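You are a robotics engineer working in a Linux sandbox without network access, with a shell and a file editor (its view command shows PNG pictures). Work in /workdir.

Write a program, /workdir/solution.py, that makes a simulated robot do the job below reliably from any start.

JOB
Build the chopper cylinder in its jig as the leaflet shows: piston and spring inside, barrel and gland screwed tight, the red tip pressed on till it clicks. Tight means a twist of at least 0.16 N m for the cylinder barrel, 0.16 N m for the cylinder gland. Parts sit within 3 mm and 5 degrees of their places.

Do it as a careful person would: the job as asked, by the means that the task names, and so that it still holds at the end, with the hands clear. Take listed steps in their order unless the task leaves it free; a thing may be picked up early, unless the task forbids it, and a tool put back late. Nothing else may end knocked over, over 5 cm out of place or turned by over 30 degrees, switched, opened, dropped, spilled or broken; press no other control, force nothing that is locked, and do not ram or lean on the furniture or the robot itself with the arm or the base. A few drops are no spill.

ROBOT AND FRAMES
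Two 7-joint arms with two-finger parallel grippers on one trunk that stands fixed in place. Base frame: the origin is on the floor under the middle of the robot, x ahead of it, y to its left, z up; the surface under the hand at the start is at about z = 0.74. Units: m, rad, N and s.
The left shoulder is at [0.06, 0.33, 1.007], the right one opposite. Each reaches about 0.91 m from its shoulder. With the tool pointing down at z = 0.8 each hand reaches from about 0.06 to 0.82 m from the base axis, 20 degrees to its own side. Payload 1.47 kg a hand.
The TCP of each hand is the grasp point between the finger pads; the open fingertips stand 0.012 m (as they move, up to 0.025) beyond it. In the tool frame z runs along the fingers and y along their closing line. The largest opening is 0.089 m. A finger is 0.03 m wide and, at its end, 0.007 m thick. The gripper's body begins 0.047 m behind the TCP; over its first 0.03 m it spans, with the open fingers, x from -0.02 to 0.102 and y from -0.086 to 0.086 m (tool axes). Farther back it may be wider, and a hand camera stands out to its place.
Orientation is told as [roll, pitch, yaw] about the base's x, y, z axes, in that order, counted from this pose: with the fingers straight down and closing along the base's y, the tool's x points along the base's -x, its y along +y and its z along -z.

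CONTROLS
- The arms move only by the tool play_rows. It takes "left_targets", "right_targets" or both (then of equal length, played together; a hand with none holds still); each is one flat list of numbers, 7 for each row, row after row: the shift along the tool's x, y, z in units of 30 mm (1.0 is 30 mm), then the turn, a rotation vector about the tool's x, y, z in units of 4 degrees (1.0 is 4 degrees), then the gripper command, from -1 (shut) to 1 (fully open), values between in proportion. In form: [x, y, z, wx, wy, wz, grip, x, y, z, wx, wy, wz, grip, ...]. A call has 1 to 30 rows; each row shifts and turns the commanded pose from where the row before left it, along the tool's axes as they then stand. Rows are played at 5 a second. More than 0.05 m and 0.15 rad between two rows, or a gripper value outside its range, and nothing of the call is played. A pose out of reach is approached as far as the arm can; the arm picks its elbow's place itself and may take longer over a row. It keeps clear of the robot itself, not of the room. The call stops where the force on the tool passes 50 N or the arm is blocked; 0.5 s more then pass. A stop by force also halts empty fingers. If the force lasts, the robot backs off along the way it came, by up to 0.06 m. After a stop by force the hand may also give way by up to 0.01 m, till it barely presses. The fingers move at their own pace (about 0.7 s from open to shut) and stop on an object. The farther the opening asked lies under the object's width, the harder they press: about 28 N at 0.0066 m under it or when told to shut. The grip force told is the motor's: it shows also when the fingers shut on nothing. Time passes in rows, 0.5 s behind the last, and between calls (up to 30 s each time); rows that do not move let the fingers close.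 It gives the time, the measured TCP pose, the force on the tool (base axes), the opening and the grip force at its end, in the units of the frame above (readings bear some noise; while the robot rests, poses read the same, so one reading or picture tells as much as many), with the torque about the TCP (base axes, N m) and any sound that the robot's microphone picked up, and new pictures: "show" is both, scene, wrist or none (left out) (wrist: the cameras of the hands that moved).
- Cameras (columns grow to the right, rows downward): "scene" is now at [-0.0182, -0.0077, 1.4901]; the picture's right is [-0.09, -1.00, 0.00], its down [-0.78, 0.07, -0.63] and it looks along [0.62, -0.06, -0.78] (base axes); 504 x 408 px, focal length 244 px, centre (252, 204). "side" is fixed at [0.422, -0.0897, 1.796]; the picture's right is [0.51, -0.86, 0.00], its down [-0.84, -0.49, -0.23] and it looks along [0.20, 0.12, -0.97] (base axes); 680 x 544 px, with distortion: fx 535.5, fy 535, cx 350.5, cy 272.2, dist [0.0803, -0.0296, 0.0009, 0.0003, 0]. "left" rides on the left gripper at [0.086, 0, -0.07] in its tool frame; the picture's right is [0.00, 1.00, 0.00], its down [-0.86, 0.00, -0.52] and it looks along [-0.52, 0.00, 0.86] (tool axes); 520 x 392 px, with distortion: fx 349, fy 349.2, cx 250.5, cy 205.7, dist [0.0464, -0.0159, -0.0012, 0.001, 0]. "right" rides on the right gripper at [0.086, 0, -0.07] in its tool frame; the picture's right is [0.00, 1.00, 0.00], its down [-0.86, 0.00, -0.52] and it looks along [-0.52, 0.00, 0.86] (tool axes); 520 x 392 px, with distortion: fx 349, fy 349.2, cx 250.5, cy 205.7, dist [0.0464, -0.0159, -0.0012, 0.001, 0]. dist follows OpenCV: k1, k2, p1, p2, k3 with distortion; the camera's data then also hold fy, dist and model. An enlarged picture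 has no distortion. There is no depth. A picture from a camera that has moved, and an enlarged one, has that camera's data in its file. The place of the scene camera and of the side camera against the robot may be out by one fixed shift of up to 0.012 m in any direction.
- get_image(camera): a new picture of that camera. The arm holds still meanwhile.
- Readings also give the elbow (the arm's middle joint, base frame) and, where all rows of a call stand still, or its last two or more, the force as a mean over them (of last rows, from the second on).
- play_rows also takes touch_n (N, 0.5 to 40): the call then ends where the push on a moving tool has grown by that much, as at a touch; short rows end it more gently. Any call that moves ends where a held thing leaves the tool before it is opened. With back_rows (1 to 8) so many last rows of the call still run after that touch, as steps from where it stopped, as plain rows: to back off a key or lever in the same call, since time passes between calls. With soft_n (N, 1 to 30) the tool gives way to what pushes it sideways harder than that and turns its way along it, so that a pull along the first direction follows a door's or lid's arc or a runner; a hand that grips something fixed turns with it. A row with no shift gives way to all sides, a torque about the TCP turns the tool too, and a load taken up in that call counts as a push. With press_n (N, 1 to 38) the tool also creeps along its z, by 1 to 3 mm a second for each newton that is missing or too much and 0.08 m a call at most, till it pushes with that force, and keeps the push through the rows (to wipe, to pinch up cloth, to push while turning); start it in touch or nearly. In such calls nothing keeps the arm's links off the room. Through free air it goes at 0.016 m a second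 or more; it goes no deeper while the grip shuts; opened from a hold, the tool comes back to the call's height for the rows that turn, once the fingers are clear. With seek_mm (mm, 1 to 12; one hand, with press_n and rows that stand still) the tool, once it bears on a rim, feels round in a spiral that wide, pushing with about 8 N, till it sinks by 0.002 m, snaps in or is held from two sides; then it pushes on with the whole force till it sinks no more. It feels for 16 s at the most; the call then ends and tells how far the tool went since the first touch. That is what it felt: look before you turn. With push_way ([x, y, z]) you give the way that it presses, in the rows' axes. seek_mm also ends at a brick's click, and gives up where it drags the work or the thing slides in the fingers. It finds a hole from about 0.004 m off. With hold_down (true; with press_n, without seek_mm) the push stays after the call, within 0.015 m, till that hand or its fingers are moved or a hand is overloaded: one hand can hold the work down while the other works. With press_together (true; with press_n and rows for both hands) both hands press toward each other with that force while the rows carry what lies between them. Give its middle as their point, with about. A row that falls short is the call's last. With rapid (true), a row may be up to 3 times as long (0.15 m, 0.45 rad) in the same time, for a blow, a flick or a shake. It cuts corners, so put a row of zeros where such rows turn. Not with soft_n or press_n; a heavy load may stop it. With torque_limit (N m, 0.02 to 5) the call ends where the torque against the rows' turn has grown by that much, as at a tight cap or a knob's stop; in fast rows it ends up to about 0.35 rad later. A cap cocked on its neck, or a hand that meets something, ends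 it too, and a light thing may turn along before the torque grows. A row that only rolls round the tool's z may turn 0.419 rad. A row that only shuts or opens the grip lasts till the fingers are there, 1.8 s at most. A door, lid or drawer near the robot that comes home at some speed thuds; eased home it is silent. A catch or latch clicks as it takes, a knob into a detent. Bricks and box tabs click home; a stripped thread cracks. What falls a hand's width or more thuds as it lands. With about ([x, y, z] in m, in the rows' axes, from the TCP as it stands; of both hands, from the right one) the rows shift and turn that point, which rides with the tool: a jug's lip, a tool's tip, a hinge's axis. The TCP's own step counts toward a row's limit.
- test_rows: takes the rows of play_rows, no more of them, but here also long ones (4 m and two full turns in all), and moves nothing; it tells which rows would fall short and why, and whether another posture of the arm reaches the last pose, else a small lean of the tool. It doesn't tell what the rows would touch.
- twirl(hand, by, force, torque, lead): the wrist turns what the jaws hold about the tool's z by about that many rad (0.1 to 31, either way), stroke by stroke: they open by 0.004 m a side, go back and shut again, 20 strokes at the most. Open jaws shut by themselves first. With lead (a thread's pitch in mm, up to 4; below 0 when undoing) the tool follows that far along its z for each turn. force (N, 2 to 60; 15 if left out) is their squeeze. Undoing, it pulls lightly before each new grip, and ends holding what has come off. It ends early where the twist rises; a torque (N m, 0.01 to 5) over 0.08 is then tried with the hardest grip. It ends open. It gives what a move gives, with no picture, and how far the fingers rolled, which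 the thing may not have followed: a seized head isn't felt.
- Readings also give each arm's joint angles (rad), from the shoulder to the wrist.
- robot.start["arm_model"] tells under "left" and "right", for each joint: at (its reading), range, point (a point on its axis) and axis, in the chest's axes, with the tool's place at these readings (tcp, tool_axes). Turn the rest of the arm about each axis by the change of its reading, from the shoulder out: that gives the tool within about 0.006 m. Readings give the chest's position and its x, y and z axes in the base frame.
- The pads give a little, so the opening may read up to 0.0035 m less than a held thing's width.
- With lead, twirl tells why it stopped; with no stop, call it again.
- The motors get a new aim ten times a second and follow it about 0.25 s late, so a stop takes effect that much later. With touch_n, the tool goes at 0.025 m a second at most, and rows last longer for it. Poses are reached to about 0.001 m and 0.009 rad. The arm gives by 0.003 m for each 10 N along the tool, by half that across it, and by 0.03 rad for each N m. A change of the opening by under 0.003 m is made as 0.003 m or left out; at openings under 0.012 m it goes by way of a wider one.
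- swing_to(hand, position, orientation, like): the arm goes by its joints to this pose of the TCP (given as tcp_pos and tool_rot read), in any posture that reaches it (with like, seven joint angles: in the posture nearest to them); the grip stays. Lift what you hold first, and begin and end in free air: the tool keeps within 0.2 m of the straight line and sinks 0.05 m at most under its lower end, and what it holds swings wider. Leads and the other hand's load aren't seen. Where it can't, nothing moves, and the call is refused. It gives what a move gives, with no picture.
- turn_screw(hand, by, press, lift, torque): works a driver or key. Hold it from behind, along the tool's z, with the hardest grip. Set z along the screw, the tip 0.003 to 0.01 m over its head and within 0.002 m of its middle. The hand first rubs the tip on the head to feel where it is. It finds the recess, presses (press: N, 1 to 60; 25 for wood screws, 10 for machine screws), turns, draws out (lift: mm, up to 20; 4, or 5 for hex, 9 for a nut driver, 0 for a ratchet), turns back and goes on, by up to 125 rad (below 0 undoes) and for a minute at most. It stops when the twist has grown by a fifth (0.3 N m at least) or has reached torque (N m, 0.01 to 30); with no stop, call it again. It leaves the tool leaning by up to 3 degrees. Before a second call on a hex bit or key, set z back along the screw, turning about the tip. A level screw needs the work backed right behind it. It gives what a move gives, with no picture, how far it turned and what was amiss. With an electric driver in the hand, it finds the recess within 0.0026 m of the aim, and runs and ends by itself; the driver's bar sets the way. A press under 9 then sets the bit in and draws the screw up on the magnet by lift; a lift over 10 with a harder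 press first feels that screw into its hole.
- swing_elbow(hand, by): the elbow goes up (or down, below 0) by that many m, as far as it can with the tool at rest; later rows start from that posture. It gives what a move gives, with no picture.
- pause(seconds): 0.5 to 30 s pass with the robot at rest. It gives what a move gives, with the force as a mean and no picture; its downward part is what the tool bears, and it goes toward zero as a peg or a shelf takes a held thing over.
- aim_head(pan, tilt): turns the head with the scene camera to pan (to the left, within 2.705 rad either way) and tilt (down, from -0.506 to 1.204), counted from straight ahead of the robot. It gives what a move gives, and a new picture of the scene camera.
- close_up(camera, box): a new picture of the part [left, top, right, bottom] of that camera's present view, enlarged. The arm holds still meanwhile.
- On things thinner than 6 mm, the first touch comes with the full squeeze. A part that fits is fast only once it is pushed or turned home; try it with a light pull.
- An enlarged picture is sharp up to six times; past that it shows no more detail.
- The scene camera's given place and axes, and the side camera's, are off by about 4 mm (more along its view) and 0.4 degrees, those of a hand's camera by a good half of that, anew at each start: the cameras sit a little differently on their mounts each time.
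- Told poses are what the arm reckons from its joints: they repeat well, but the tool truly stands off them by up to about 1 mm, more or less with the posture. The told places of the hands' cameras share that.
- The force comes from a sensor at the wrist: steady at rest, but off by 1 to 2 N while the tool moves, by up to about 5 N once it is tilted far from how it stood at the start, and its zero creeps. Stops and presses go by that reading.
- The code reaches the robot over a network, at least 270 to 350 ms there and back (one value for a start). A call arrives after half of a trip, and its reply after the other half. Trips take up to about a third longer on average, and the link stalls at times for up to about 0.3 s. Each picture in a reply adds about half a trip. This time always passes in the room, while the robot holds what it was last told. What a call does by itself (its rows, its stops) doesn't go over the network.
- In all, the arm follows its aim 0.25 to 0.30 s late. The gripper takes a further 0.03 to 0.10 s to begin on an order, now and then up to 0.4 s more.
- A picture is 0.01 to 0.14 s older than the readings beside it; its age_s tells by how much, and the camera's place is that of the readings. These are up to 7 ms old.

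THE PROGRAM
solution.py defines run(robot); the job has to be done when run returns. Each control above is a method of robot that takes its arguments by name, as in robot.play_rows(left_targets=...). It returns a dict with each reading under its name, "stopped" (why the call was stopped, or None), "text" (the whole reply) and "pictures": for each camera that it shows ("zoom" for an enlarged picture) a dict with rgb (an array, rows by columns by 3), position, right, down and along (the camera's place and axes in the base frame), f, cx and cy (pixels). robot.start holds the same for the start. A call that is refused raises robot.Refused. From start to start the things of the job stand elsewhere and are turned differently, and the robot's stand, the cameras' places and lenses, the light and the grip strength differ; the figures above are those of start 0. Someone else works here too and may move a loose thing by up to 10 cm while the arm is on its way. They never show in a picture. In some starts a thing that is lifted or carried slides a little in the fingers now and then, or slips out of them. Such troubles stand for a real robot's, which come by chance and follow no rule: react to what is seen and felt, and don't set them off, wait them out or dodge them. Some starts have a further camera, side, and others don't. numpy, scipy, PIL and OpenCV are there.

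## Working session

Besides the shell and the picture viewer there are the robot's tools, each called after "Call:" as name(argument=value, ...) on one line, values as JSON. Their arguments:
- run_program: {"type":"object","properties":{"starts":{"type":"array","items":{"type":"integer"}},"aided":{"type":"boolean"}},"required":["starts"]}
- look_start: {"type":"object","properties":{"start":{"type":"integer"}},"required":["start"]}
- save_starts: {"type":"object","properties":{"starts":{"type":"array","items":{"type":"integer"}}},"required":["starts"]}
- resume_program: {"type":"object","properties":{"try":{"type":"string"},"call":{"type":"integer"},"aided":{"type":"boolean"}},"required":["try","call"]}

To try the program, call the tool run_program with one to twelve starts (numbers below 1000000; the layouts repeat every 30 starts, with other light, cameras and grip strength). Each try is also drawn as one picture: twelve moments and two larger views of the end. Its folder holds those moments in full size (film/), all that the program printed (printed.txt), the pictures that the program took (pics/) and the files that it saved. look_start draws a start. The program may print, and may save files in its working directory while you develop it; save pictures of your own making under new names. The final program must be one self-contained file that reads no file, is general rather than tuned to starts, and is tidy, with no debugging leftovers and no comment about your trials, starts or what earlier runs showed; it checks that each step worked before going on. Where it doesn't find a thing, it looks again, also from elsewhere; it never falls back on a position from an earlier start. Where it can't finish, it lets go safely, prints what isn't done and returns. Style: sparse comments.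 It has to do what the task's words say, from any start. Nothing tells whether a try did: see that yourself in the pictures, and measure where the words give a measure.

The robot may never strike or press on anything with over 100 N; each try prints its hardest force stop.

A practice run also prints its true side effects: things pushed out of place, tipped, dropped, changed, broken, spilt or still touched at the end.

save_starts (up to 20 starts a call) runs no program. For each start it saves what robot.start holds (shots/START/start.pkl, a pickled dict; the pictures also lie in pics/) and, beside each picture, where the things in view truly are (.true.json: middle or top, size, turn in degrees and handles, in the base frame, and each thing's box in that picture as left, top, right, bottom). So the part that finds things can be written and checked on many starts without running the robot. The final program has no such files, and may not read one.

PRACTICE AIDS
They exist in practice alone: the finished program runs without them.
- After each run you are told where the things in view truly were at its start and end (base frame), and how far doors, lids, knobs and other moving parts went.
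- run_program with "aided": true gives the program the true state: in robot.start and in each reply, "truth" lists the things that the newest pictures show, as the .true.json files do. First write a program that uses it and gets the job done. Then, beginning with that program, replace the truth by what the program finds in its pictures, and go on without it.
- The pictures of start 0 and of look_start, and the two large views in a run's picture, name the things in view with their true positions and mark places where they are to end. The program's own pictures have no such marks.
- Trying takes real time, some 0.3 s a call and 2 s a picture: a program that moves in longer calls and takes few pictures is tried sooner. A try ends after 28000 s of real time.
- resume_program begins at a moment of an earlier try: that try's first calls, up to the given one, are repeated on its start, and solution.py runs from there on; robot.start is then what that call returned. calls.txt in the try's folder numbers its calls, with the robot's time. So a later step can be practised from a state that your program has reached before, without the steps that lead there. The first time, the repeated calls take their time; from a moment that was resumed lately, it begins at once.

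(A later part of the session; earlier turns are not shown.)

```bash
cd /workdir; ls; cat build.sh; wc -l src/*.py; cat src/4_job.py
```

```text
__pycache__
build.sh
core.py
dev
m.png
m2.png
m_gland.png
m_piston.png
m_tip.png
mont.py
pics
reach.py
runs
shots
solution.py
src
start0
summ.py
#!/bin/sh
cd /workdir
cat src/1_geometry.py src/2_vision.py src/3_hand.py src/4_job.py > core.py
cat core.py "$@" > solution.py
python3 -m py_compile solution.py && wc -l solution.py
  238 src/1_geometry.py
  365 src/2_vision.py
  185 src/3_hand.py
  620 src/4_job.py
 1408 total
def upright_grip(name, low, yaw, lean):
    """Tool pose that grips a standing part with the lowest finger corner level with the point low on its axis."""
    R, bite = tool_axes(yaw, lean), 0.010
    pinch = low + UP * (bite * np.cos(lean) + 0.015 * abs(np.sin(lean)))
    return pinch - (finger_reach(PARTS[name].width) - bite) * R[:, 2], R


def grips(name, pose):
    """Tool poses that take a part, in one set for each lean."""
    part = PARTS[name]
    if stance(pose) != "lying":
        low = pose.base + (UP * part.bare if stance(pose) == "upright" else pose.axis * (part.height - 0.003))
        for lean in np.radians([0, -7, 7, -14, 14, -21, 21, -28, 28]):
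            yield lean, [upright_grip(name, low, yaw, lean) for yaw in YAWS]
        return
    pinch = pose.base + part.waist * pose.axis
    for side, lean in product((0, np.pi), np.radians([45, 37, 30, 24, 18, 9, 0, -12, -24])):
        bite = min(0.014, (pinch[2] - TABLE - 0.002 - 0.015 * abs(np.sin(lean))) / np.cos(lean))
        R = tool_axes(np.arctan2(pose.axis[1], pose.axis[0]) + side, lean)
        if bite > 0.002:
            yield lean, [(pinch - (finger_reach(part.width) - bite) * R[:, 2], R)]


def pinches(name, pose):
    """Tool places and axes of all ways to pinch a part, and a cost for those that are off its middle or askew."""
    options = []
    for share, across, lean in product((0.2, 0.5, 0.8), (-0.010, 0.0, 0.010), np.radians([-35, -18, 0, 18, 35, 50])):
        pinch = pose.base + share * PARTS[name].height * pose.axis
        bite = min(0.008, (pinch[2] - TABLE - 0.002 - 0.015 * abs(np.sin(lean)) + across * np.sin(lean)) / np.cos(lean))
        for skew in YAWS if bite > 0.002 else ():
            R = tool_axes(np.arctan2(pose.axis[1], pose.axis[0]) + skew, lean)
            price = abs(share - 0.5) + 30 * abs(across) + (stance(pose) == "lying") * abs(np.sin(2 * skew))
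            options.append((pinch - R @ [across, 0, finger_reach(0.02) - bite], R, price))
    return (np.array(column) for column in zip(*options))


def in_hand(name, pose, p, R, either_way=False):
    """A part's pose in the tool frame once the jaws have centred it, counted from its handier end if either will do."""
    held = Pose((pose.base - p) @ R * [1, 0, 1], unit(pose.axis @ R * [1, 0, 1]))
    return min(held, reversed_pose(name, held), key=lambda h: abs(upright_lean(h) + 0.4)) if either_way else held


def landing(held):
    """A cost for how a held part would come to rest on the bench, and the tool's lean for that."""
    options = []
    for quarters in range(-2, 3):
        wanted = upright_lean(held) - quarters * np.pi / 2
        lean = np.clip(wanted, -1.15, 0.5)
        options.append((3 * abs(quarters) + 3 * abs(wanted - lean) + 9 * (abs(wanted - lean) > 0.43), lean))
    return min(options)


class Job:
    def __init__(self, robot):
        self.link, self.bench = Link(robot), Bench()
        self.hands = [Hand(self.link, self.bench, side) for side in ("left", "right")]
        self.scene, self.scene_shift = Camera(self.link, "scene"), np.zeros(3)
        self.done, self.setbacks = [], 0

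    def send(self, hand, q):
        """Takes one hand to a posture, with the other out of the way."""
        for other in self.hands:
            other.goal = q if other is hand else None
            if other is not hand:
                other.park()
        hand.travel(q)

    def survey(self, pan=0.0):
        """Looks over the whole bench with the head; gives the names of the parts seen."""
        bench = self.bench
        for hand in self.hands:
            hand.park()
        lens = Lens.of(self.link.call("aim_head", pan=pan, tilt=0.85)["pictures"]["scene"])
        tiles = product(((0.6, bench.FAR), (bench.NEAR, 0.62)), ((-bench.SIDE, 0.01), (-0.01, bench.SIDE)))
        shots = [self.scene.shoot(lens.project(np.array(list(product(xs, ys, [TABLE]))))) for xs, ys in tiles]
        view, centre = bench.stitch(shots, self.scene_shift), np.array([0.6, 0.0, TABLE])
        if bench.boss is None:
            boss = view.boss(centre)
            if not boss:
                return []
            bench.place_jig(view, boss[1])
        bench.chart(view)
        seen = {name: bench.spot(view, name, centre) for name in PARTS if name not in bench.built}
        seen = {name: pose for name, pose in seen.items() if pose}
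        for name, pose in seen.items():
            bench.note(name, pose)
        bench.chart(view)
        return list(seen)

    def calibrate(self, hand):
        """Looks at the boss from several sides to learn its place and the true mount of the hand's camera."""
        boss, sights, used = self.bench.boss, [], []
        yaws, leans = np.array(list(product(YAWS, np.radians([0, -12, 12, -24, 24])))).T
        axes = np.array([tool_axes(*a) for a in zip(yaws, leans)])
        for distance in (0.19, 0.10, 0.10, 0.19, 0.12, 0.16, 0.14):
            q, cost = hand.rate((boss - distance * axes[:, :, 2])[:, None], axes, hand.opening)
            cost += leans ** 2 + 0.5 * hand.effort(q) + sum(0.5 * (1 + np.cos(yaws - a)) ** 2 for a in used)
            best = np.argmin(cost)
            if len(sights) == 4 or np.isinf(cost[best]):
                continue
            used.append(yaws[best])
            self.send(hand, q[best])
            wide = hand.view().boss(boss)
            view = wide and hand.view(ring_points([(0.032, -0.004)], Pose(wide[1], UP)))
            found = wide and view.boss(wide[1])
            if found:
                sights.append((view.lens, found[0]))
                boss = found[1]
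        if len(sights) < 3:
            raise Trouble(f"the {hand.side} hand's camera does not find the jig")

        def residual(x):
            pose = Pose(np.r_[boss[:2] + x[:2], BOSS_TOP], UP)
            misfits = np.ravel([lens.corrected(x[2:]).misfit(hull, ring_points(BOSS, pose)) for lens, hull in sights])
            return np.r_[0.2 * np.arcsinh(misfits / 0.3), x[2:4] / 0.002, x[4:] / 0.004]

        x = least_squares(residual, np.zeros(8), x_scale=0.002).x
        hand.boss, hand.camera.error = np.r_[boss[:2] + x[:2], BOSS_TOP], x[2:]

    def prepare(self):
        for pan in (0.0, 0.2, -0.2):
            if self.bench.boss is None:
                self.survey(pan)
        if self.bench.boss is None:
            raise Trouble("the jig is not in sight")
        for hand in self.hands:
            if hand.boss is None:
                hand.jaws(OPEN)
                self.calibrate(hand)
                self.scene_shift += hand.boss - self.bench.boss
                self.bench.shift(hand.boss - self.bench.boss)

    def look(self, hand, name):
        """Notes the loose parts in the hand's view; tells whether the named one is among them."""
        bench = self.bench
        p, R = hand.pose()
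        view, near = hand.view(), p + R[:, 2] * (p[2] - TABLE) / -R[2, 2]
        seen = {other: bench.spot(view, other, near) for other in PARTS if other not in bench.built}
        for other, pose in seen.items():
            if pose and (other == name or apart(other, pose, bench.parts.get(other, pose)) < 0.16):
                bench.note(other, pose)
        return bool(seen[name])

    def measure(self, hand, name):
        """Notes the exact pose of a part under the hand; tells whether it is where it was."""
        expected = self.bench.parts[name]
        rings = solid_rings(name) if stance(expected) == "lying" else PARTS[name].outline
        view = hand.view(ring_points([(r + 0.012, z) for r, z in rings], expected))
        pose = self.bench.spot(view, name, expected.base)
        if pose:
            self.bench.note(name, pose, close=True)
        return bool(pose) and not differs(name, pose, expected, 0.007)

    def search(self, name):
        """Looks for a part with the head, then with the hands from all over the bench."""
        if name in self.survey():
            return
        places = [np.array([x, y, TABLE]) for x, y in product((0.46, 0.62, 0.78), (-0.33, -0.11, 0.11, 0.33))]
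        last = self.bench.parts.pop(name, None)
        if last:
            places = sorted([last.base, *places], key=lambda place: np.linalg.norm(place - last.base))
        for place in places:
            hand = self.face(place, 0.21, (0.0, -0.25, 0.25, -0.5))
            if hand and self.look(hand, name):
                return
        raise Trouble(f"the {name} is nowhere to be seen")

    def face(self, point, distance, leans):
        """Points the handier hand at a place and gives it, or None if neither gets there."""
        axes, options = np.array([tool_axes(*a) for a in product(YAWS, leans)]), []
        for hand in self.hands:
            q, cost = hand.rate((point - distance * axes[:, :, 2])[:, None], axes, hand.opening)
            cost += hand.effort(q)
            options.append((cost.min(), hand, q[np.argmin(cost)]))
        cost, hand, q = min(options, key=lambda option: option[0])
        if np.isfinite(cost):
            self.send(hand, q)
            return hand

    def inspect(self, name):
        """Looks at a part from straight above, where its outline leaves the least doubt how it lies."""
        bench = self.bench
        for _ in range(4):
            aim = np.r_[middle(name, bench.parts[name])[:2], TABLE + 0.015]
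            hand = self.face(aim, 0.14, (-0.39, -0.3, -0.2))
            if not hand:
                return
            if not self.look(hand, name):
                hand.shun()
                self.search(name)
            elif np.linalg.norm((middle(name, bench.parts[name]) - aim)[:2]) < 0.03:
                self.measure(hand, name)
                bench.inspected[name] = bench.parts[name]
                return

    def in_place(self, name):
        """Looks into the jig and tells whether a part is there."""
        hand = self.face(self.bench.boss + UP * 0.06, 0.11, SIGNS[name][4] + np.array([0.0, 0.1, -0.1]))
        if not hand:
            raise Trouble("no hand can look into the jig")
        view = hand.view(ring_points([(0.035, 0.01), (0.02, 0.12)], Pose(hand.boss, UP)))
        return view.share(name, hand.boss) > SIGNS[name][3]

    def entry(self, hand, name, held):
        """The best way to bring a held part into place: cost, first posture, track and tool axes."""
        part, lean = PARTS[name], upright_lean(held)
        corners = np.array([(x, 0, finger_reach(part.width)) for x in (-0.015, 0.015)])
        if not -1.3 < lean < 0.55 or ((corners - held.base) @ held.axis).min() < part.sunk:
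            return np.inf, None, None, None
        axes = np.array([tool_axes(yaw, lean) for yaw in YAWS])
        seat = hand.boss + UP * part.seat - axes @ held.base
        clear = 0.02 + (ROD_TOP if "piston" in self.bench.built else BOSS_TOP + part.rim)
        mouth = seat + UP * (clear - BOSS_TOP - part.seat)
        tracks = np.stack([mouth + UP * max(0.01, SAFE - clear), mouth, seat], 1)
        q, cost = hand.rate(tracks, axes, part.width + PLAY, skip=[*self.bench.built, name])
        best = np.argmin(cost + (hand.effort(q) if hand.part else 0))
        return cost[best] + 2 * max(0, -lean - 1.1), q[best], tracks[best], axes[best]

    def choose_grip(self, name, least=0.003, skip=None):
        """The hand, first posture, track and tool axes of the best way to take a part with this much room."""
        pose, options = self.bench.parts[name], []
        for hand, (lean, poses) in product(self.hands, grips(name, pose)):
            p, axes = (np.array(v) for v in zip(*poses))
            tracks = np.stack([p - axes[:, :, 2] * (SAFE - TABLE) / np.cos(lean), p], 1)
            q, cost = hand.rate(tracks, axes, PARTS[name].width + PLAY, [name, skip], least)
            cost += hand.effort(q)
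            best = np.argmin(cost)
            if np.isfinite(cost[best]):
                held = in_hand(name, pose, p[best], axes[best], name in self.bench.either_way)
                onward = min(self.entry(hand, name, held)[0] + 2.5 * (lean + 0.05) ** 2, 3.5 + landing(held)[0])
                options.append((cost[best] + onward, hand, q[best], tracks[best], axes[best]))
        return min(options, key=lambda option: option[0])[1:] if options else None

    def make_room(self, name, least):
        """Clears the way to a part that the fingers can't get at."""
        bench = self.bench
        for other, pose in list(bench.parts.items()):
            near = np.linalg.norm(middle(other, pose) - middle(name, bench.parts[name])) < 0.13
            if near and other not in (name, *bench.built):
                if self.choose_grip(name, least, skip=other) and self.choose_grip(other):
                    self.put_down(self.pick(other))
                    return
        self.drag(name)

    def drag(self, name):
        """Pinches a part any way the fingers fit round it, and slides it to where it has more room."""
        bench, pose, options = self.bench, self.bench.parts[name], []
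        pull = bench.way_out(name)
        p, axes, price = pinches(name, pose)
        tracks = np.stack([p + axes[:, :, 2] * (SAFE - TABLE) / axes[:, 2:, 2], p], 1)
        for opening in (0.038, 0.048, 0.058, 0.072, OPEN):
            balls = hand_spheres(opening)
            fit = bench.clearance(p[:, None] + balls[:, :3] @ axes.transpose(0, 2, 1), balls[:, 3]) > 0.001
            for hand in self.hands if fit.any() else ():
                q, cost = hand.rate(tracks[fit], axes[fit], opening, least=0.001)
                cost += hand.rate(tracks[fit] + pull, axes[fit], opening, [name], 0.001)[1] + hand.effort(q)
                best = np.argmin(cost + price[fit])
                options.append((cost[best] + price[fit][best], hand, q[best], p[fit][best], axes[fit][best], opening))
        cost, *choice = min(options, key=lambda option: option[0], default=[np.inf])
        if np.isinf(cost):
            bench.forget(name)
            raise Trouble(f"the {name} is out of reach")
        hand, q, grip, R, opening = choice
        self.send(hand, q)
        hand.jaws(opening)
        bench.forget(name)
        bench.note(name, pose._replace(base=pose.base + pull))
        hand.approach(grip, R)
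        hand.jaws(0)
        hand.move(grip + pull + UP * 0.001, R, step=0.004, touch_n=5)
        hand.jaws(opening)
        hand.move(hand.pose()[0] + R[:, 2] * (SAFE - TABLE) / R[2, 2])

    def close_in(self, name, least):
        """Brings open fingers just above a part; gives the hand, or None if the way has to be planned afresh."""
        bench = self.bench
        if name not in bench.parts:
< truncated lines 307-323 >
...     return None
        if np.isinf(hand.rate(track[None], R[None], opening, [name], least=0.0)[1][0]):
            hand.shun()
            return None
        top = ring_points(solid_rings(name), assumed)[:, 2].max()
        hand.jaws(opening)
        hand.approach(grip - R[:, 2] * (top + 0.034 + 0.015 * abs(R[2, 0]) - grip[2]) / -R[2, 2], R)
        if self.measure(hand, name):
            return hand
        hand.shun()
        hand.move(hover, R)
        return None

    def pick(self, name):
        """Takes a part and lifts it; gives the hand."""
        margins = (0.003, 0.003, 0.003, 0.006, 0.009, 0.003, 0.003)
        hand = next(filter(None, (self.close_in(name, least) for least in margins)), None)
        if not hand:
            raise Trouble(f"the {name} can't be pinned down")
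        pose, R = self.bench.parts[name], hand.pose()[1]
        grip, R = min((grip for _, poses in grips(name, pose) for grip in poses),
                      key=lambda grip: np.linalg.norm(grip[1] - R))
        hand.approach(grip, R)
        hand.jaws(0)
        if not hand.holds(name):
            raise Trouble(f"the fingers missed the {name}")
        hand.part, hand.held = name, in_hand(name, pose, *hand.pose(), name in self.bench.either_way)
        self.bench.forget(name)
        lift = np.array([[grip, grip + UP * (SAFE - TABLE)]])
        straight = np.isfinite(hand.rate(lift, R[None], PARTS[name].width, least=0.0)[1][0])
        hand.move(grip + (UP if straight else R[:, 2] / R[2, 2]) * (SAFE - TABLE), R)
        return hand

    def put_down(self, hand):
        """Sets the held part on a free place that both hands reach, upright if the grip allows."""
        name, held, lean = hand.part, hand.held, landing(hand.held)[1]
        places = np.array(list(product(np.arange(0.40, 0.61, 0.04), np.arange(-0.16, 0.17, 0.04), [TABLE])))
        room = np.minimum(self.bench.clearance(places[:, None] + UP * 0.02, np.zeros(1)),
                          self.bench.lookup(self.bench.top, places) - 0.04)
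        price = np.maximum(0, 1 - room / 0.08) * 4 + 3 * np.linalg.norm(places[:, :2] - [0.5, 0], axis=1)
        keep = [i for i in np.argsort(price)[:16] if room[i] > 0.035]
        body = np.vstack([ring_points(solid_rings(name), held),
                          list(product((-0.018, 0.018), [0], [finger_reach(PARTS[name].width) + 0.002]))])
        height = -(body @ tool_axes(0, lean)[2]).min()
        axes = np.array([tool_axes(yaw, lean) for _ in keep for yaw in YAWS]).reshape(-1, 3, 3)
        rest = np.repeat(places[keep], len(YAWS), 0) - axes @ middle(name, held) * [1, 1, 0] + UP * height
        away = rest - axes[:, :, 2] * 0.06 + UP * 0.01
        tracks = np.stack([rest + UP * (SAFE - TABLE), rest, away, away + UP * 0.1], 1)
        q, cost = hand.rate(tracks, axes, PARTS[name].width + PLAY)
        cost += hand.effort(q) + np.repeat(price[keep], len(YAWS))
        if not np.isfinite(cost).any():
            raise Trouble(f"there is no free place for the {name}")
        best = np.argmin(cost)
        self.send(hand, q[best])
        hand.approach(rest[best] + UP * 0.024, axes[best])
        if not hand.move(rest[best] - UP * 0.012, axes[best], step=0.002, touch_n=3):
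            raise Trouble(f"the {name} did not come down on the bench")
        pose = hand.held_pose()
        axis = UP if pose.axis[2] > 0.7 else -UP if pose.axis[2] < -0.7 else unit(pose.axis * [1, 1, 0])
        hand.part, self.bench.parts[name] = None, resting(name, middle(name, pose)[:2], axis)
        hand.jaws(PARTS[name].width + PLAY)
        hand.play(hand.rows([(p, axes[best]) for p in tracks[best, 2:]]))

    def turn_over(self, hand):
        """Notes that the held part is the wrong way up."""
        hand.held = reversed_pose(hand.part, hand.held)
        self.bench.either_way.discard(hand.part)

    def gauge(self, hand):
        """Feels the boss with the barrel's rim, to learn just how far the barrel stands out of the fingers."""
        R = hand.pose()[1]
        aside = hand.boss - R @ hand.held.base + 0.012 * R[:, 1]
        hand.approach(aside + UP * 0.016)
        if not hand.move(aside - UP * 0.009, step=0.002, touch_n=2):
            raise Trouble("the barrel does not meet the foot")
        error = hand.held_pose().base[2] - BOSS_TOP
        hand.held = hand.held._replace(base=hand.held.base - error * hand.held.axis)
        hand.move(hand.pose()[0] + UP * 0.011)

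    def insert(self, hand):
        """Brings the held part into its place and lets go; tells whether it went in."""
        name, part = hand.part, PARTS[hand.part]
        cost, q, track, R = self.entry(hand, name, hand.held)
        if np.isinf(cost):
            return False
        hover, mouth, seat = track
        self.send(hand, q)
        hand.approach(mouth, R)
        self.link.heard = ""

        def over(height):
            return hand.boss + UP * height - hand.pose()[1] @ hand.held.base

        def proud():
            return hand.held_pose().base[2] - BOSS_TOP - part.seat

        if name == "barrel":
            self.gauge(hand)
        for height in (part.rim + 0.011, part.rim + 0.004, part.seat - (0.0 if name == "spring" else 0.008)):
            if hand.move(over(height), step=0.002, touch_n=3):
                break
        if proud() > 0.002:
            hand.press(8, rows=min(30, 8 + int(proud() / 0.003)))
        if proud() > part.slack:
            hand.press(8, rows=2, seek_mm=4)
        seated = proud() < part.slack
        if name == "barrel" and proud() < -0.003:
            # The barrel's ends look alike, but only one takes the foot's thread; the other slips over it.
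            seated = False
            self.turn_over(hand)
        if name == "tip" and seated:
            self.press_home(hand)
            # Unless the push is eased first, the fingers plunge once they are open.
            hand.press(3)
        if seated:
            hand.part = None
            self.bench.build_in(name)
            hand.jaws(part.width + PLAY)
        p, R = hand.pose()
        hand.play(hand.rows([(np.r_[p[:2], mouth[2]], R), (hover, R)], step=0.01))
        return seated

    def choose_sweep(self, name):
        """The hand, first posture, first yaw, span and lean of the best stroke around a part in the jig."""
        part, options = PARTS[name], []
        yaws = np.linspace(0, -2 * np.pi, 48, endpoint=False)
        for hand, lean in product(self.hands, np.radians([0, -6, 6, -12, 12, -18, 18])):
            low = hand.boss + UP * (part.seat + part.bare - 0.002)
            p, axes = (np.array(v) for v in zip(*[upright_grip(name, low, yaw, lean) for yaw in yaws]))
            q, cost = hand.rate(np.stack([p - 0.07 * axes[:, :, 2], p], 1), axes, part.width + PLAY, self.bench.built)
            for first, steps in product(range(48), (20, 16, 12, 8, 5)):
                window = (first + np.arange(steps + 1)) % 48
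                if np.abs(np.diff(q[window], axis=0)).max() < 0.5:
                    price = cost[window].mean() + 0.3 * cost[window].max() + 4 * lean ** 2 + 8 / steps
                    price += 0.5 * hand.effort(q[[first]])[0]
                    options.append((price, hand, q[first], yaws[first], steps * 2 * np.pi / 48, lean))
        best = min(options, key=lambda option: option[0])
        if np.isinf(best[0]):
            raise Trouble(f"no hand has room to turn the {name}")
        return best[1:]

    def screw(self, name):
        """Turns a part down its thread stroke by stroke, then tightens it in small steps by the twist felt."""
        part = PARTS[name]
        hand, q, yaw, span, lean = self.choose_sweep(name)
        low = hand.boss + UP * (part.seat + part.bare - 0.002)

        def at(angle):
            return upright_grip(name, low - UP * PITCH * angle / (2 * np.pi), yaw - angle, lean)

        def angle():
            x = hand.pose()[1][:, 0]
            return (yaw - np.arctan2(-x[1], -x[0]) + 1.0) % (2 * np.pi) - 1.0

        def arc(goal):
            return hand.rows([at(a) for a in np.linspace(angle(), goal, int(abs(goal - angle()) / 0.135) + 2)[1:]])

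        def twist():
            return (hand.read("torque") + np.cross(hand.pose()[0] - low, hand.read("contact_force")))[2]

        self.send(hand, q)
        hand.jaws(part.width + PLAY)
        hand.approach(*at(0))
        turned, snug, peak = 0.0, False, 0.0
        while turned < 5 * 2 * np.pi:
            idle = twist()
            hand.jaws(0)
            if not hand.holds(name):
                raise Trouble(f"the {name} is not where it should be turned")
            if snug:
                peak = 0.0
                for step in np.arange(0.05, min(span, 0.7), 0.05):
                    hand.move(*at(angle() + 0.05))
                    peak = max(peak, twist() - idle)
                    if peak > TWIST_AIMED or (step > 0.22 and peak < 0.06):
                        break
                snug = peak > 0.06
            else:
                snug = hand.play(arc(span), torque_limit=0.1)
            turned += max(angle(), 0.5)
            hand.jaws(part.width + PLAY)
            if peak > 1.25 * TWIST_NEEDED:
                break
            hand.play(arc(0))
        p, R = hand.pose()
        if peak < 0.06:
            self.take_off(hand, name)
            self.turn_over(hand)
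            raise Trouble(f"the {name} does not take the thread")
        hand.move(p - 0.07 * R[:, 2])
        if peak <= 1.25 * TWIST_NEEDED:
            raise Trouble(f"the {name} does not come tight")

    def take_off(self, hand, name):
        """Lifts off a part between the fingers that has not gone on as it should."""
        self.bench.built.remove(name)
        self.bench.forget(name)
        hand.part, hand.held = name, in_hand(name, Pose(hand.boss + UP * PARTS[name].seat, UP), *hand.pose())
        hand.jaws(0)
        hand.move(hand.pose()[0] + UP * 0.085, step=0.01)

    def snapped(self):
        return "snap" in self.link.heard

    def press_home(self, hand):
        """Pushes harder and harder till the tip is heard to click, or the fingers slide over it."""
        lowest = hand.pose()[0][2] - 0.011
        for force in (20, 29, 38):
            if not self.snapped() and hand.pose()[0][2] > lowest:
                hand.press(force, rows=8)

    def square(self, name):
        """Pinches a part from two sides, so that it stands straight."""
        part = PARTS[name]
        hand, q, yaw, span, lean = self.choose_sweep(name)
        self.send(hand, q)
        hand.jaws(part.width + PLAY)
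        for angle in (0, min(span, np.pi / 2)):
            hand.approach(*upright_grip(name, hand.boss + UP * (part.seat + part.bare), yaw - angle, lean))
            hand.jaws(0)
            if not hand.holds(name):
                self.take_off(hand, name)
                raise Trouble(f"the {name} does not sit straight")
            hand.jaws(part.width + PLAY)
        hand.move(hand.pose()[0] + UP * 0.035)

    def click(self):
        """Presses on the tip with shut fingers till it has clicked home."""
        options = []
        for hand, lean in product(self.hands, np.radians([0, -8, 8, -16, 16, -24])):
            axes = np.array([tool_axes(yaw, lean) for yaw in YAWS])
            corner = [0.012 * np.sign(lean), 0, finger_reach(0)]
            home = hand.boss + UP * (PARTS["tip"].home + PARTS["tip"].height + 0.003 * abs(lean)) - axes @ corner
            q, cost = hand.rate(np.stack([home + UP * 0.03, home], 1), axes, 0.0, self.bench.built)
            best = np.argmin(cost + hand.effort(q))
            options.append((cost[best] + 5 * lean ** 2, hand, q[best], home[best], axes[best]))
        cost, hand, q, home, R = min(options, key=lambda option: option[0])
        if np.isinf(cost):
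            raise Trouble("no hand has room to press the tip")
        self.send(hand, q)
        hand.jaws(0)
        hand.approach(home + UP * 0.012, R)
        if not hand.move(home - UP * 0.004, R, step=0.002, touch_n=3):
            raise Trouble("the tip is not under the fingers")
        self.press_home(hand)
        if not self.snapped():
            hand.move(hand.pose()[0] - UP * 0.006, step=0.001)
        clicked = self.snapped() or hand.pose()[0][2] - home[2] < 0.001
        hand.move(home + UP * 0.06, step=0.01)
        if not clicked:
            raise Trouble("the tip has not clicked home")

    def fit(self, name):
        """Builds one part in; it is set down and taken afresh till the grip suits."""
        bench = self.bench
        if self.setbacks and name not in bench.built and self.in_place(name):
            bench.build_in(name)
        for _ in range(6):
            if name not in bench.built:
                hand = self.pick(name)
                if not self.insert(hand):
                    self.put_down(hand)
        if name not in bench.built:
            raise Trouble(f"the {name} won't go in")
        if name in THREADED:
            self.screw(name)
            return
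        if name == "tip" and not self.snapped():
            self.square(name)
            self.click()
        if not self.in_place(name):
            bench.built.remove(name)
            raise Trouble(f"the {name} does not show in its place")

    def let_go(self):
        """Sets down what is held and lifts the hands off the work."""
        for hand in self.hands:
            p, R = hand.pose()
            if p[2] < SAFE + 0.08:
                if not hand.part:
                    hand.jaws(max(hand.opening, hand.read("gripper_width") + PLAY / 2))
                hand.move(p + (UP if hand.part else -R[:, 2]) * (SAFE + 0.08 - p[2]), touch_n=8)
            if hand.part:
                self.put_down(hand)

    def withdraw(self):
        self.let_go()
        for hand in self.hands:
            hand.park()

    def attempt(self, step, *arguments):
        """Runs a step, and after trouble again from a safe state."""
        for hand in self.hands:
            hand.shunned = []
        self.setbacks = 0
        while True:
            try:
                if self.setbacks:
                    self.let_go()
                return step(*arguments)
            except Trouble as trouble:
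                self.setbacks += 1
                if self.setbacks == TRIES:
                    raise
                print(f"Trying again: {trouble}.")
                self.bench.inspected.clear()
                for hand in self.hands:
                    hand.shun()

    def build(self):
        self.attempt(self.prepare)
        for name in PARTS:
            self.attempt(self.fit, name)
            self.done.append(name)


def run(robot):
    job = Job(robot)
    try:
        job.build()
        print("The cylinder is built.")
    except Exception as trouble:
        print(f"Stopped: {trouble}. Not done: {', '.join(name for name in PARTS if name not in job.done)}.")
    try:
        job.attempt(job.withdraw)
    except Trouble as trouble:
        print(f"The hands are not parked: {trouble}.")
```

```bash
cd /workdir; sed -n 300,330p src/4_job.py; cat src/1_geometry.py
```

```text
        hand.approach(grip - R[:, 2] * (top + 0.034 + 0.015 * abs(R[2, 0]) - grip[2]) / -R[2, 2], R)
        if self.measure(hand, name):
            return hand
        hand.shun()
        hand.move(hover, R)
        return None

    def pick(self, name):
        """Takes a part and lifts it; gives the hand."""
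        margins = (0.003, 0.003, 0.003, 0.006, 0.009, 0.003, 0.003)
        hand = next(filter(None, (self.close_in(name, least) for least in margins)), None)
        if not hand:
            raise Trouble(f"the {name} can't be pinned down")
        pose, R = self.bench.parts[name], hand.pose()[1]
        grip, R = min((grip for _, poses in grips(name, pose) for grip in poses),
                      key=lambda grip: np.linalg.norm(grip[1] - R))
        hand.approach(grip, R)
        hand.jaws(0)
        if not hand.holds(name):
            raise Trouble(f"the fingers missed the {name}")
        hand.part, hand.held = name, in_hand(name, pose, *hand.pose(), name in self.bench.either_way)
        self.bench.forget(name)
        lift = np.array([[grip, grip + UP * (SAFE - TABLE)]])
        straight = np.isfinite(hand.rate(lift, R[None], PARTS[name].width, least=0.0)[1][0])
        hand.move(grip + (UP if straight else R[:, 2] / R[2, 2]) * (SAFE - TABLE), R)
        return hand

    def put_down(self, hand):
        """Sets the held part on a free place that both hands reach, upright if the grip allows."""
        name, held, lean = hand.part, hand.held, landing(hand.held)[1]
        places = np.array(list(product(np.arange(0.40, 0.61, 0.04), np.arange(-0.16, 0.17, 0.04), [TABLE])))
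"""Builds the chopper cylinder in its jig: barrel, piston, spring, gland, tip."""
from collections import namedtuple
from functools import partial
from itertools import product

import cv2
import numpy as np
from scipy.optimize import least_squares
from scipy.spatial.transform import Rotation

UP = np.array([0.0, 0.0, 1.0])
TOOL_DOWN = np.diag([-1.0, 1.0, -1.0])
TABLE = 0.74
BOSS_TOP = TABLE + 0.044
ROD_TOP = BOSS_TOP + 0.104
SAFE = TABLE + 0.12
OPEN = 0.0888
PLAY = 0.016
PITCH = 0.0015
TRIES = 8
TWIST_NEEDED, TWIST_AIMED = 0.16, 0.25

Pose = namedtuple("Pose", "base axis")
Part = namedtuple("Part", "height solid colour outline dims eyes width bare sunk waist rim seat slack home")

# solid: (radius, from, to) cylinders along the axis. outline: (radius, height) rings that bound the colour.
# dims: heights up to which it may mirror the bench. eyes: radii of the dark spots in its base and top.
# width: across the grip. bare, sunk: length left free under the fingers, as a rule and at the least.
# waist: where it is taken when it lies.
# rim, seat, home: height of its base over the boss as it enters, as it is let go, and in the end.
# slack: how far over its seat it may stop and still be in.
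PARTS = {
    "barrel": Part(0.070, [(0.020, 0, 0.070)],
                   "blue", [(0.0198, 0.0005), (0.0198, 0.0695)], [0.0], None,
                   0.040, 0.044, 0.006, 0.035, 0.0, -0.005, 0.0025, -0.010),
    "piston": Part(0.104, [(0.0155, 0, 0.014), (0.006, 0.014, 0.104)],
                   "yellow", [(0.0156, 0.0005), (0.0156, 0.0135)], [0.0, 0.0095], None,
                   0.012, 0.078, 0.066, 0.045, 0.060, 0.0, 0.012, 0.0),
    "spring": Part(0.036, [(0.014, 0, 0.036)],
                   "yellow", [(0.0139, 0.0012), (0.0139, 0.0348)], [0.0], None,
                   0.028, 0.018, 0.016, 0.018, 0.060, 0.045, 0.010, 0.014),
    "gland": Part(0.0255, [(0.0155, 0, 0.008), (0.022, 0.008, 0.0255)],
                  "grey", [(0.015, 0.0), (0.0217, 0.0085), (0.0217, 0.022), (0.011, 0.025)], [0.015], (0.0066, 0.0091),
                  0.0424, 0.007, 0.004, 0.015, 0.104, 0.057, 0.010, 0.052),
    "tip": Part(0.018, [(0.011, 0, 0.018)],
                "red", [(0.0109, 0.0005), (0.0109, 0.0153), (0.0101, 0.0172), (0.0082, 0.018)], [0.0017], (0.0062, 0.0),
                0.022, 0.003, -0.012, 0.009, 0.104, 0.100, 0.0025, 0.094),
}
SYMMETRIC = ("barrel", "spring")
THREADED = ("barrel", "gland")
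# Where each part shows once it is built in: radius, heights over the boss, least share in its colour, lean to see it.
SIGNS = {"barrel": (0.018, 0.020, 0.045, 0.7, 0.0), "piston": (0.011, 0.014, 0.014, 0.3, -0.5),
         "spring": (0.013, 0.041, 0.050, 0.15, 0.0), "gland": (0.016, 0.074, 0.076, 0.7, 0.0),
         "tip": (0.005, 0.108, 0.112, 0.7, 0.0)}
FITTING = [(0.0085, 0.025), (0.0085, 0.046)]
BOSS = [(0.0158, -0.010), (0.0158, -0.0027), (0.0134, 0.0)]
# Half length, half width and top of the jig's plate and of the clamped foot.
JIG = [(0.064, 0.042, TABLE + 0.017), (0.037, 0.042, TABLE + 0.036)]


class Trouble(Exception):
    """A step did not work out."""


class Refusal(Trouble):
    """The robot would not take a call."""


def turn(vector):
    return Rotation.from_rotvec(vector).as_matrix()


def rotvec(matrix):
    return Rotation.from_matrix(matrix).as_rotvec()


def unit(v):
    return v / np.linalg.norm(v)


def heading(angle):
    return np.array([np.cos(angle), np.sin(angle), 0.0])


def tool_axes(yaw, lean=0.0):
    """Tool pointing down and leaning toward yaw; a positive lean lowers the hand's camera."""
    return turn(UP * yaw) @ turn([0.0, -lean, 0.0]) @ TOOL_DOWN


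YAWS = np.linspace(0, 2 * np.pi, 24, endpoint=False)
COMPASS = np.array([heading(a)[:2] for a in np.linspace(0, 2 * np.pi, 48, endpoint=False)])


def ring_points(rings, pose):
    a = unit(np.cross(pose.axis, [0.31, 0.57, 0.76]))
    circle = COMPASS @ np.array([a, np.cross(pose.axis, a)])
    return np.vstack([pose.base + z * pose.axis + r * circle for r, z in rings])


def solid_rings(name):
    return [(r, z) for r, low, high in PARTS[name].solid for z in (low, high)]


def outline(name, dim, pose):
    return np.maximum(ring_points(PARTS[name].outline, pose), [-np.inf, -np.inf, TABLE + dim])


def middle(name, pose):
    return pose.base + pose.axis * PARTS[name].height / 2


def apart(name, pose, other):
    return np.linalg.norm(middle(name, pose) - middle(name, other))


def differs(name, pose, other, distance):
    return apart(name, pose, other) > distance or pose.axis @ other.axis < 0.985


def reversed_pose(name, pose):
    return Pose(pose.base + pose.axis * PARTS[name].height, -pose.axis)


def resting(name, xy, axis):
    """The pose of a part on the bench top with its middle over xy."""
    base = np.r_[xy, 0.0] - axis * PARTS[name].height / 2
    lowest = min(z * axis[2] - r * np.hypot(*axis[:2]) for r, z in solid_rings(name))
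    return Pose(np.r_[base[:2], TABLE - lowest], axis)


def lying(name, xy, direction):
    """The pose of a part on its side; the piston's rod slopes down to the bench."""
    return resting(name, xy, unit(heading(direction) - UP * (0.105 if name == "piston" else 0.0)))


def stance(pose):
    return "upright" if pose.axis[2] > 0.7 else "inverted" if pose.axis[2] < -0.7 else "lying"


def upright_lean(held):
    """The lean of the tool at which a held part stands upright."""
    return np.arctan2(-held.axis[0], -held.axis[2])


def finger_reach(opening):
    """How far the fingertips stand beyond the TCP; they move on an arc."""
    return np.sqrt(0.055 ** 2 - (opening / 2 - 0.009) ** 2) - 0.030


def hand_spheres(opening):
    """Spheres (x, y, z, radius) in the tool frame that cover fingers, body, camera and wrist."""
    tip, half = finger_reach(opening), opening / 2
    balls = []
    for side in (-1, 1):
        for x in (-0.0125, 0.0, 0.0125):
            balls += [(x, side * (half + y), tip - z, r) for y, z, r in
                      ((0.0035, 0.003, 0.003), (0.005, 0.013, 0.005), (0.007, 0.025, 0.007))]
        for x in (-0.008, 0.008):
            balls += [(x, side * (half + 0.011), tip - 0.042, 0.013), (x, side * (half + 0.018), tip - 0.062, 0.018)]
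        balls += [(0, side * (half / 2 + y), z, r) for y, z, r in ((0.054, -0.051, 0.01), (0.043, -0.068, 0.024))]
        balls += [(0, side * 0.025, -0.10, 0.042)] + [(-0.046, side * 0.008, z, 0.016) for z in (-0.094, -0.114)]
        balls += [(x, side * 0.009, z, 0.010) for x in (0.078, 0.096) for z in (-0.066, -0.088)]
    balls += [(0, 0, -0.065, 0.018), (0.06, 0, -0.115, 0.016)]
    balls += [(0, 0, z, 0.048) for z in (-0.14, -0.18, -0.22, -0.26)]
    return np.array(balls)


def part_spheres(name, pose):
    balls = []
    for r, low, high in PARTS[name].solid:
        inset = min(0.7 * r, (high - low) / 2)
        for z in np.linspace(low + inset, high - inset, 1 + int((high - low) / 0.02)):
            balls.append((*(pose.base + z * pose.axis), 1.1 * r))
    return np.array(balls)


class Arm:
    """Kinematics of one arm; every method takes and gives a batch."""

    def __init__(self, model, chest):
        self.at = np.array(model["at"])
        self.limits = np.array(model["range"])
        self.points = np.array(model["point"]) + chest
        self.axes = np.array([unit(np.array(a)) for a in model["axis"]])
        self.tcp = np.array(model["tcp"]) + chest
        self.tool = Rotation.from_matrix(np.array(model["tool_axes"]).T).as_matrix()
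        self.shoulder = self.points[0]

    def forward(self, q):
        n = len(q)
        R, t = np.tile(np.eye(3), (n, 1, 1)), np.zeros((n, 3))
        points, axes = np.empty((n, 7, 3)), np.empty((n, 7, 3))
        for i in range(7):
            points[:, i], axes[:, i] = R @ self.points[i] + t, R @ self.axes[i]
            R = R @ turn(np.outer(q[:, i] - self.at[i], self.axes[i]))
            t = points[:, i] - R @ self.points[i]
        return R @ self.tcp + t, R @ self.tool, points, axes

    def seed(self, p, R):
        """Elbow-up postures that face the given tool poses."""
        out = p - 0.2 * R[:, :, 2] - self.shoulder
        q = np.tile([0.0, 0.3, 0.0, 1.8, 0.0, 1.0, 0.0], (len(p), 1))
        q[:, 0] = np.arctan2(out[:, 1], out[:, 0]) * self.axes[0, 2]
        _, now, _, axes = self.forward(q)
        a, b = now[:, :, 1], R[:, :, 1]
        q[:, 6] = np.arctan2(np.sum(np.cross(a, b) * axes[:, 6], 1), np.sum(a * b, 1))
        return q

    def inverse(self, p, R, q=None):
        """Joint angles for tool poses, and a cost that is infinite where the arm can't work."""
        q = self.seed(p, R) if q is None else q.copy()
        pull = np.array([0, 0, 1e-4, 0, 0.6e-4, 0, 0])
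        for _ in range(30):
            at, axes_now, points, axes = self.forward(q)
            error = np.hstack([p - at, 0.3 * rotvec(R @ axes_now.transpose(0, 2, 1))])
            Jt = np.concatenate([np.cross(axes, at[:, None] - points), 0.3 * axes], 2)
            A = Jt @ Jt.transpose(0, 2, 1) + np.diag(pull + 3e-4)
            step = np.linalg.solve(A, Jt @ error[:, :, None] - (pull * q)[:, :, None])[:, :, 0]
            q += step * np.minimum(1, 0.4 / (np.abs(step).max(1, keepdims=True) + 1e-9))
        q[:, 6] = (q[:, 6] + np.pi) % (2 * np.pi) - np.pi
        room = np.minimum(q - self.limits[:, 0], self.limits[:, 1] - q).min(1)
        stretch = np.linalg.norm(points[:, 4] - self.shoulder, axis=1)
        elbow_up = points[:, 3, 2] > (self.shoulder[2] + points[:, 4, 2]) / 2
        off_body = (points[:, 4, 0] > 0.22) & (np.hypot(*(points[:, 4] - self.shoulder * [1, -1, 1]).T[:2]) > 0.32)
        good = (np.linalg.norm(error, axis=1) < 0.002) & (room > 0.2) & (stretch < 0.642) & elbow_up & off_body
        cost = (np.maximum(0, stretch - 0.625) / 0.017) ** 2 + 2 * np.maximum(0, 0.5 - room)
        cost += 0.5 * q[:, 2] ** 2 + 0.3 * q[:, 4] ** 2
        return q, np.where(good, cost, np.inf)

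    def spheres(self, q, balls):
        """Centres and radii of the spheres that cover the forearm and the given tool-frame spheres."""
        p, R, points, _ = self.forward(q)
        hand = p[:, None] + balls[:, :3] @ R.transpose(0, 2, 1)
        elbow, wrist, flange = points[:, 3], points[:, 4], p - 0.25 * R[:, :, 2]
        links = [wrist + (elbow - wrist) * s for s in (0, 0.2, 0.4, 0.6, 0.8, 1)] + [(wrist + flange) / 2]
        return np.concatenate([hand, np.stack(links, 1)], 1), np.r_[balls[:, 3], [0.055] * 4, 0.07, 0.07, 0.055]
```

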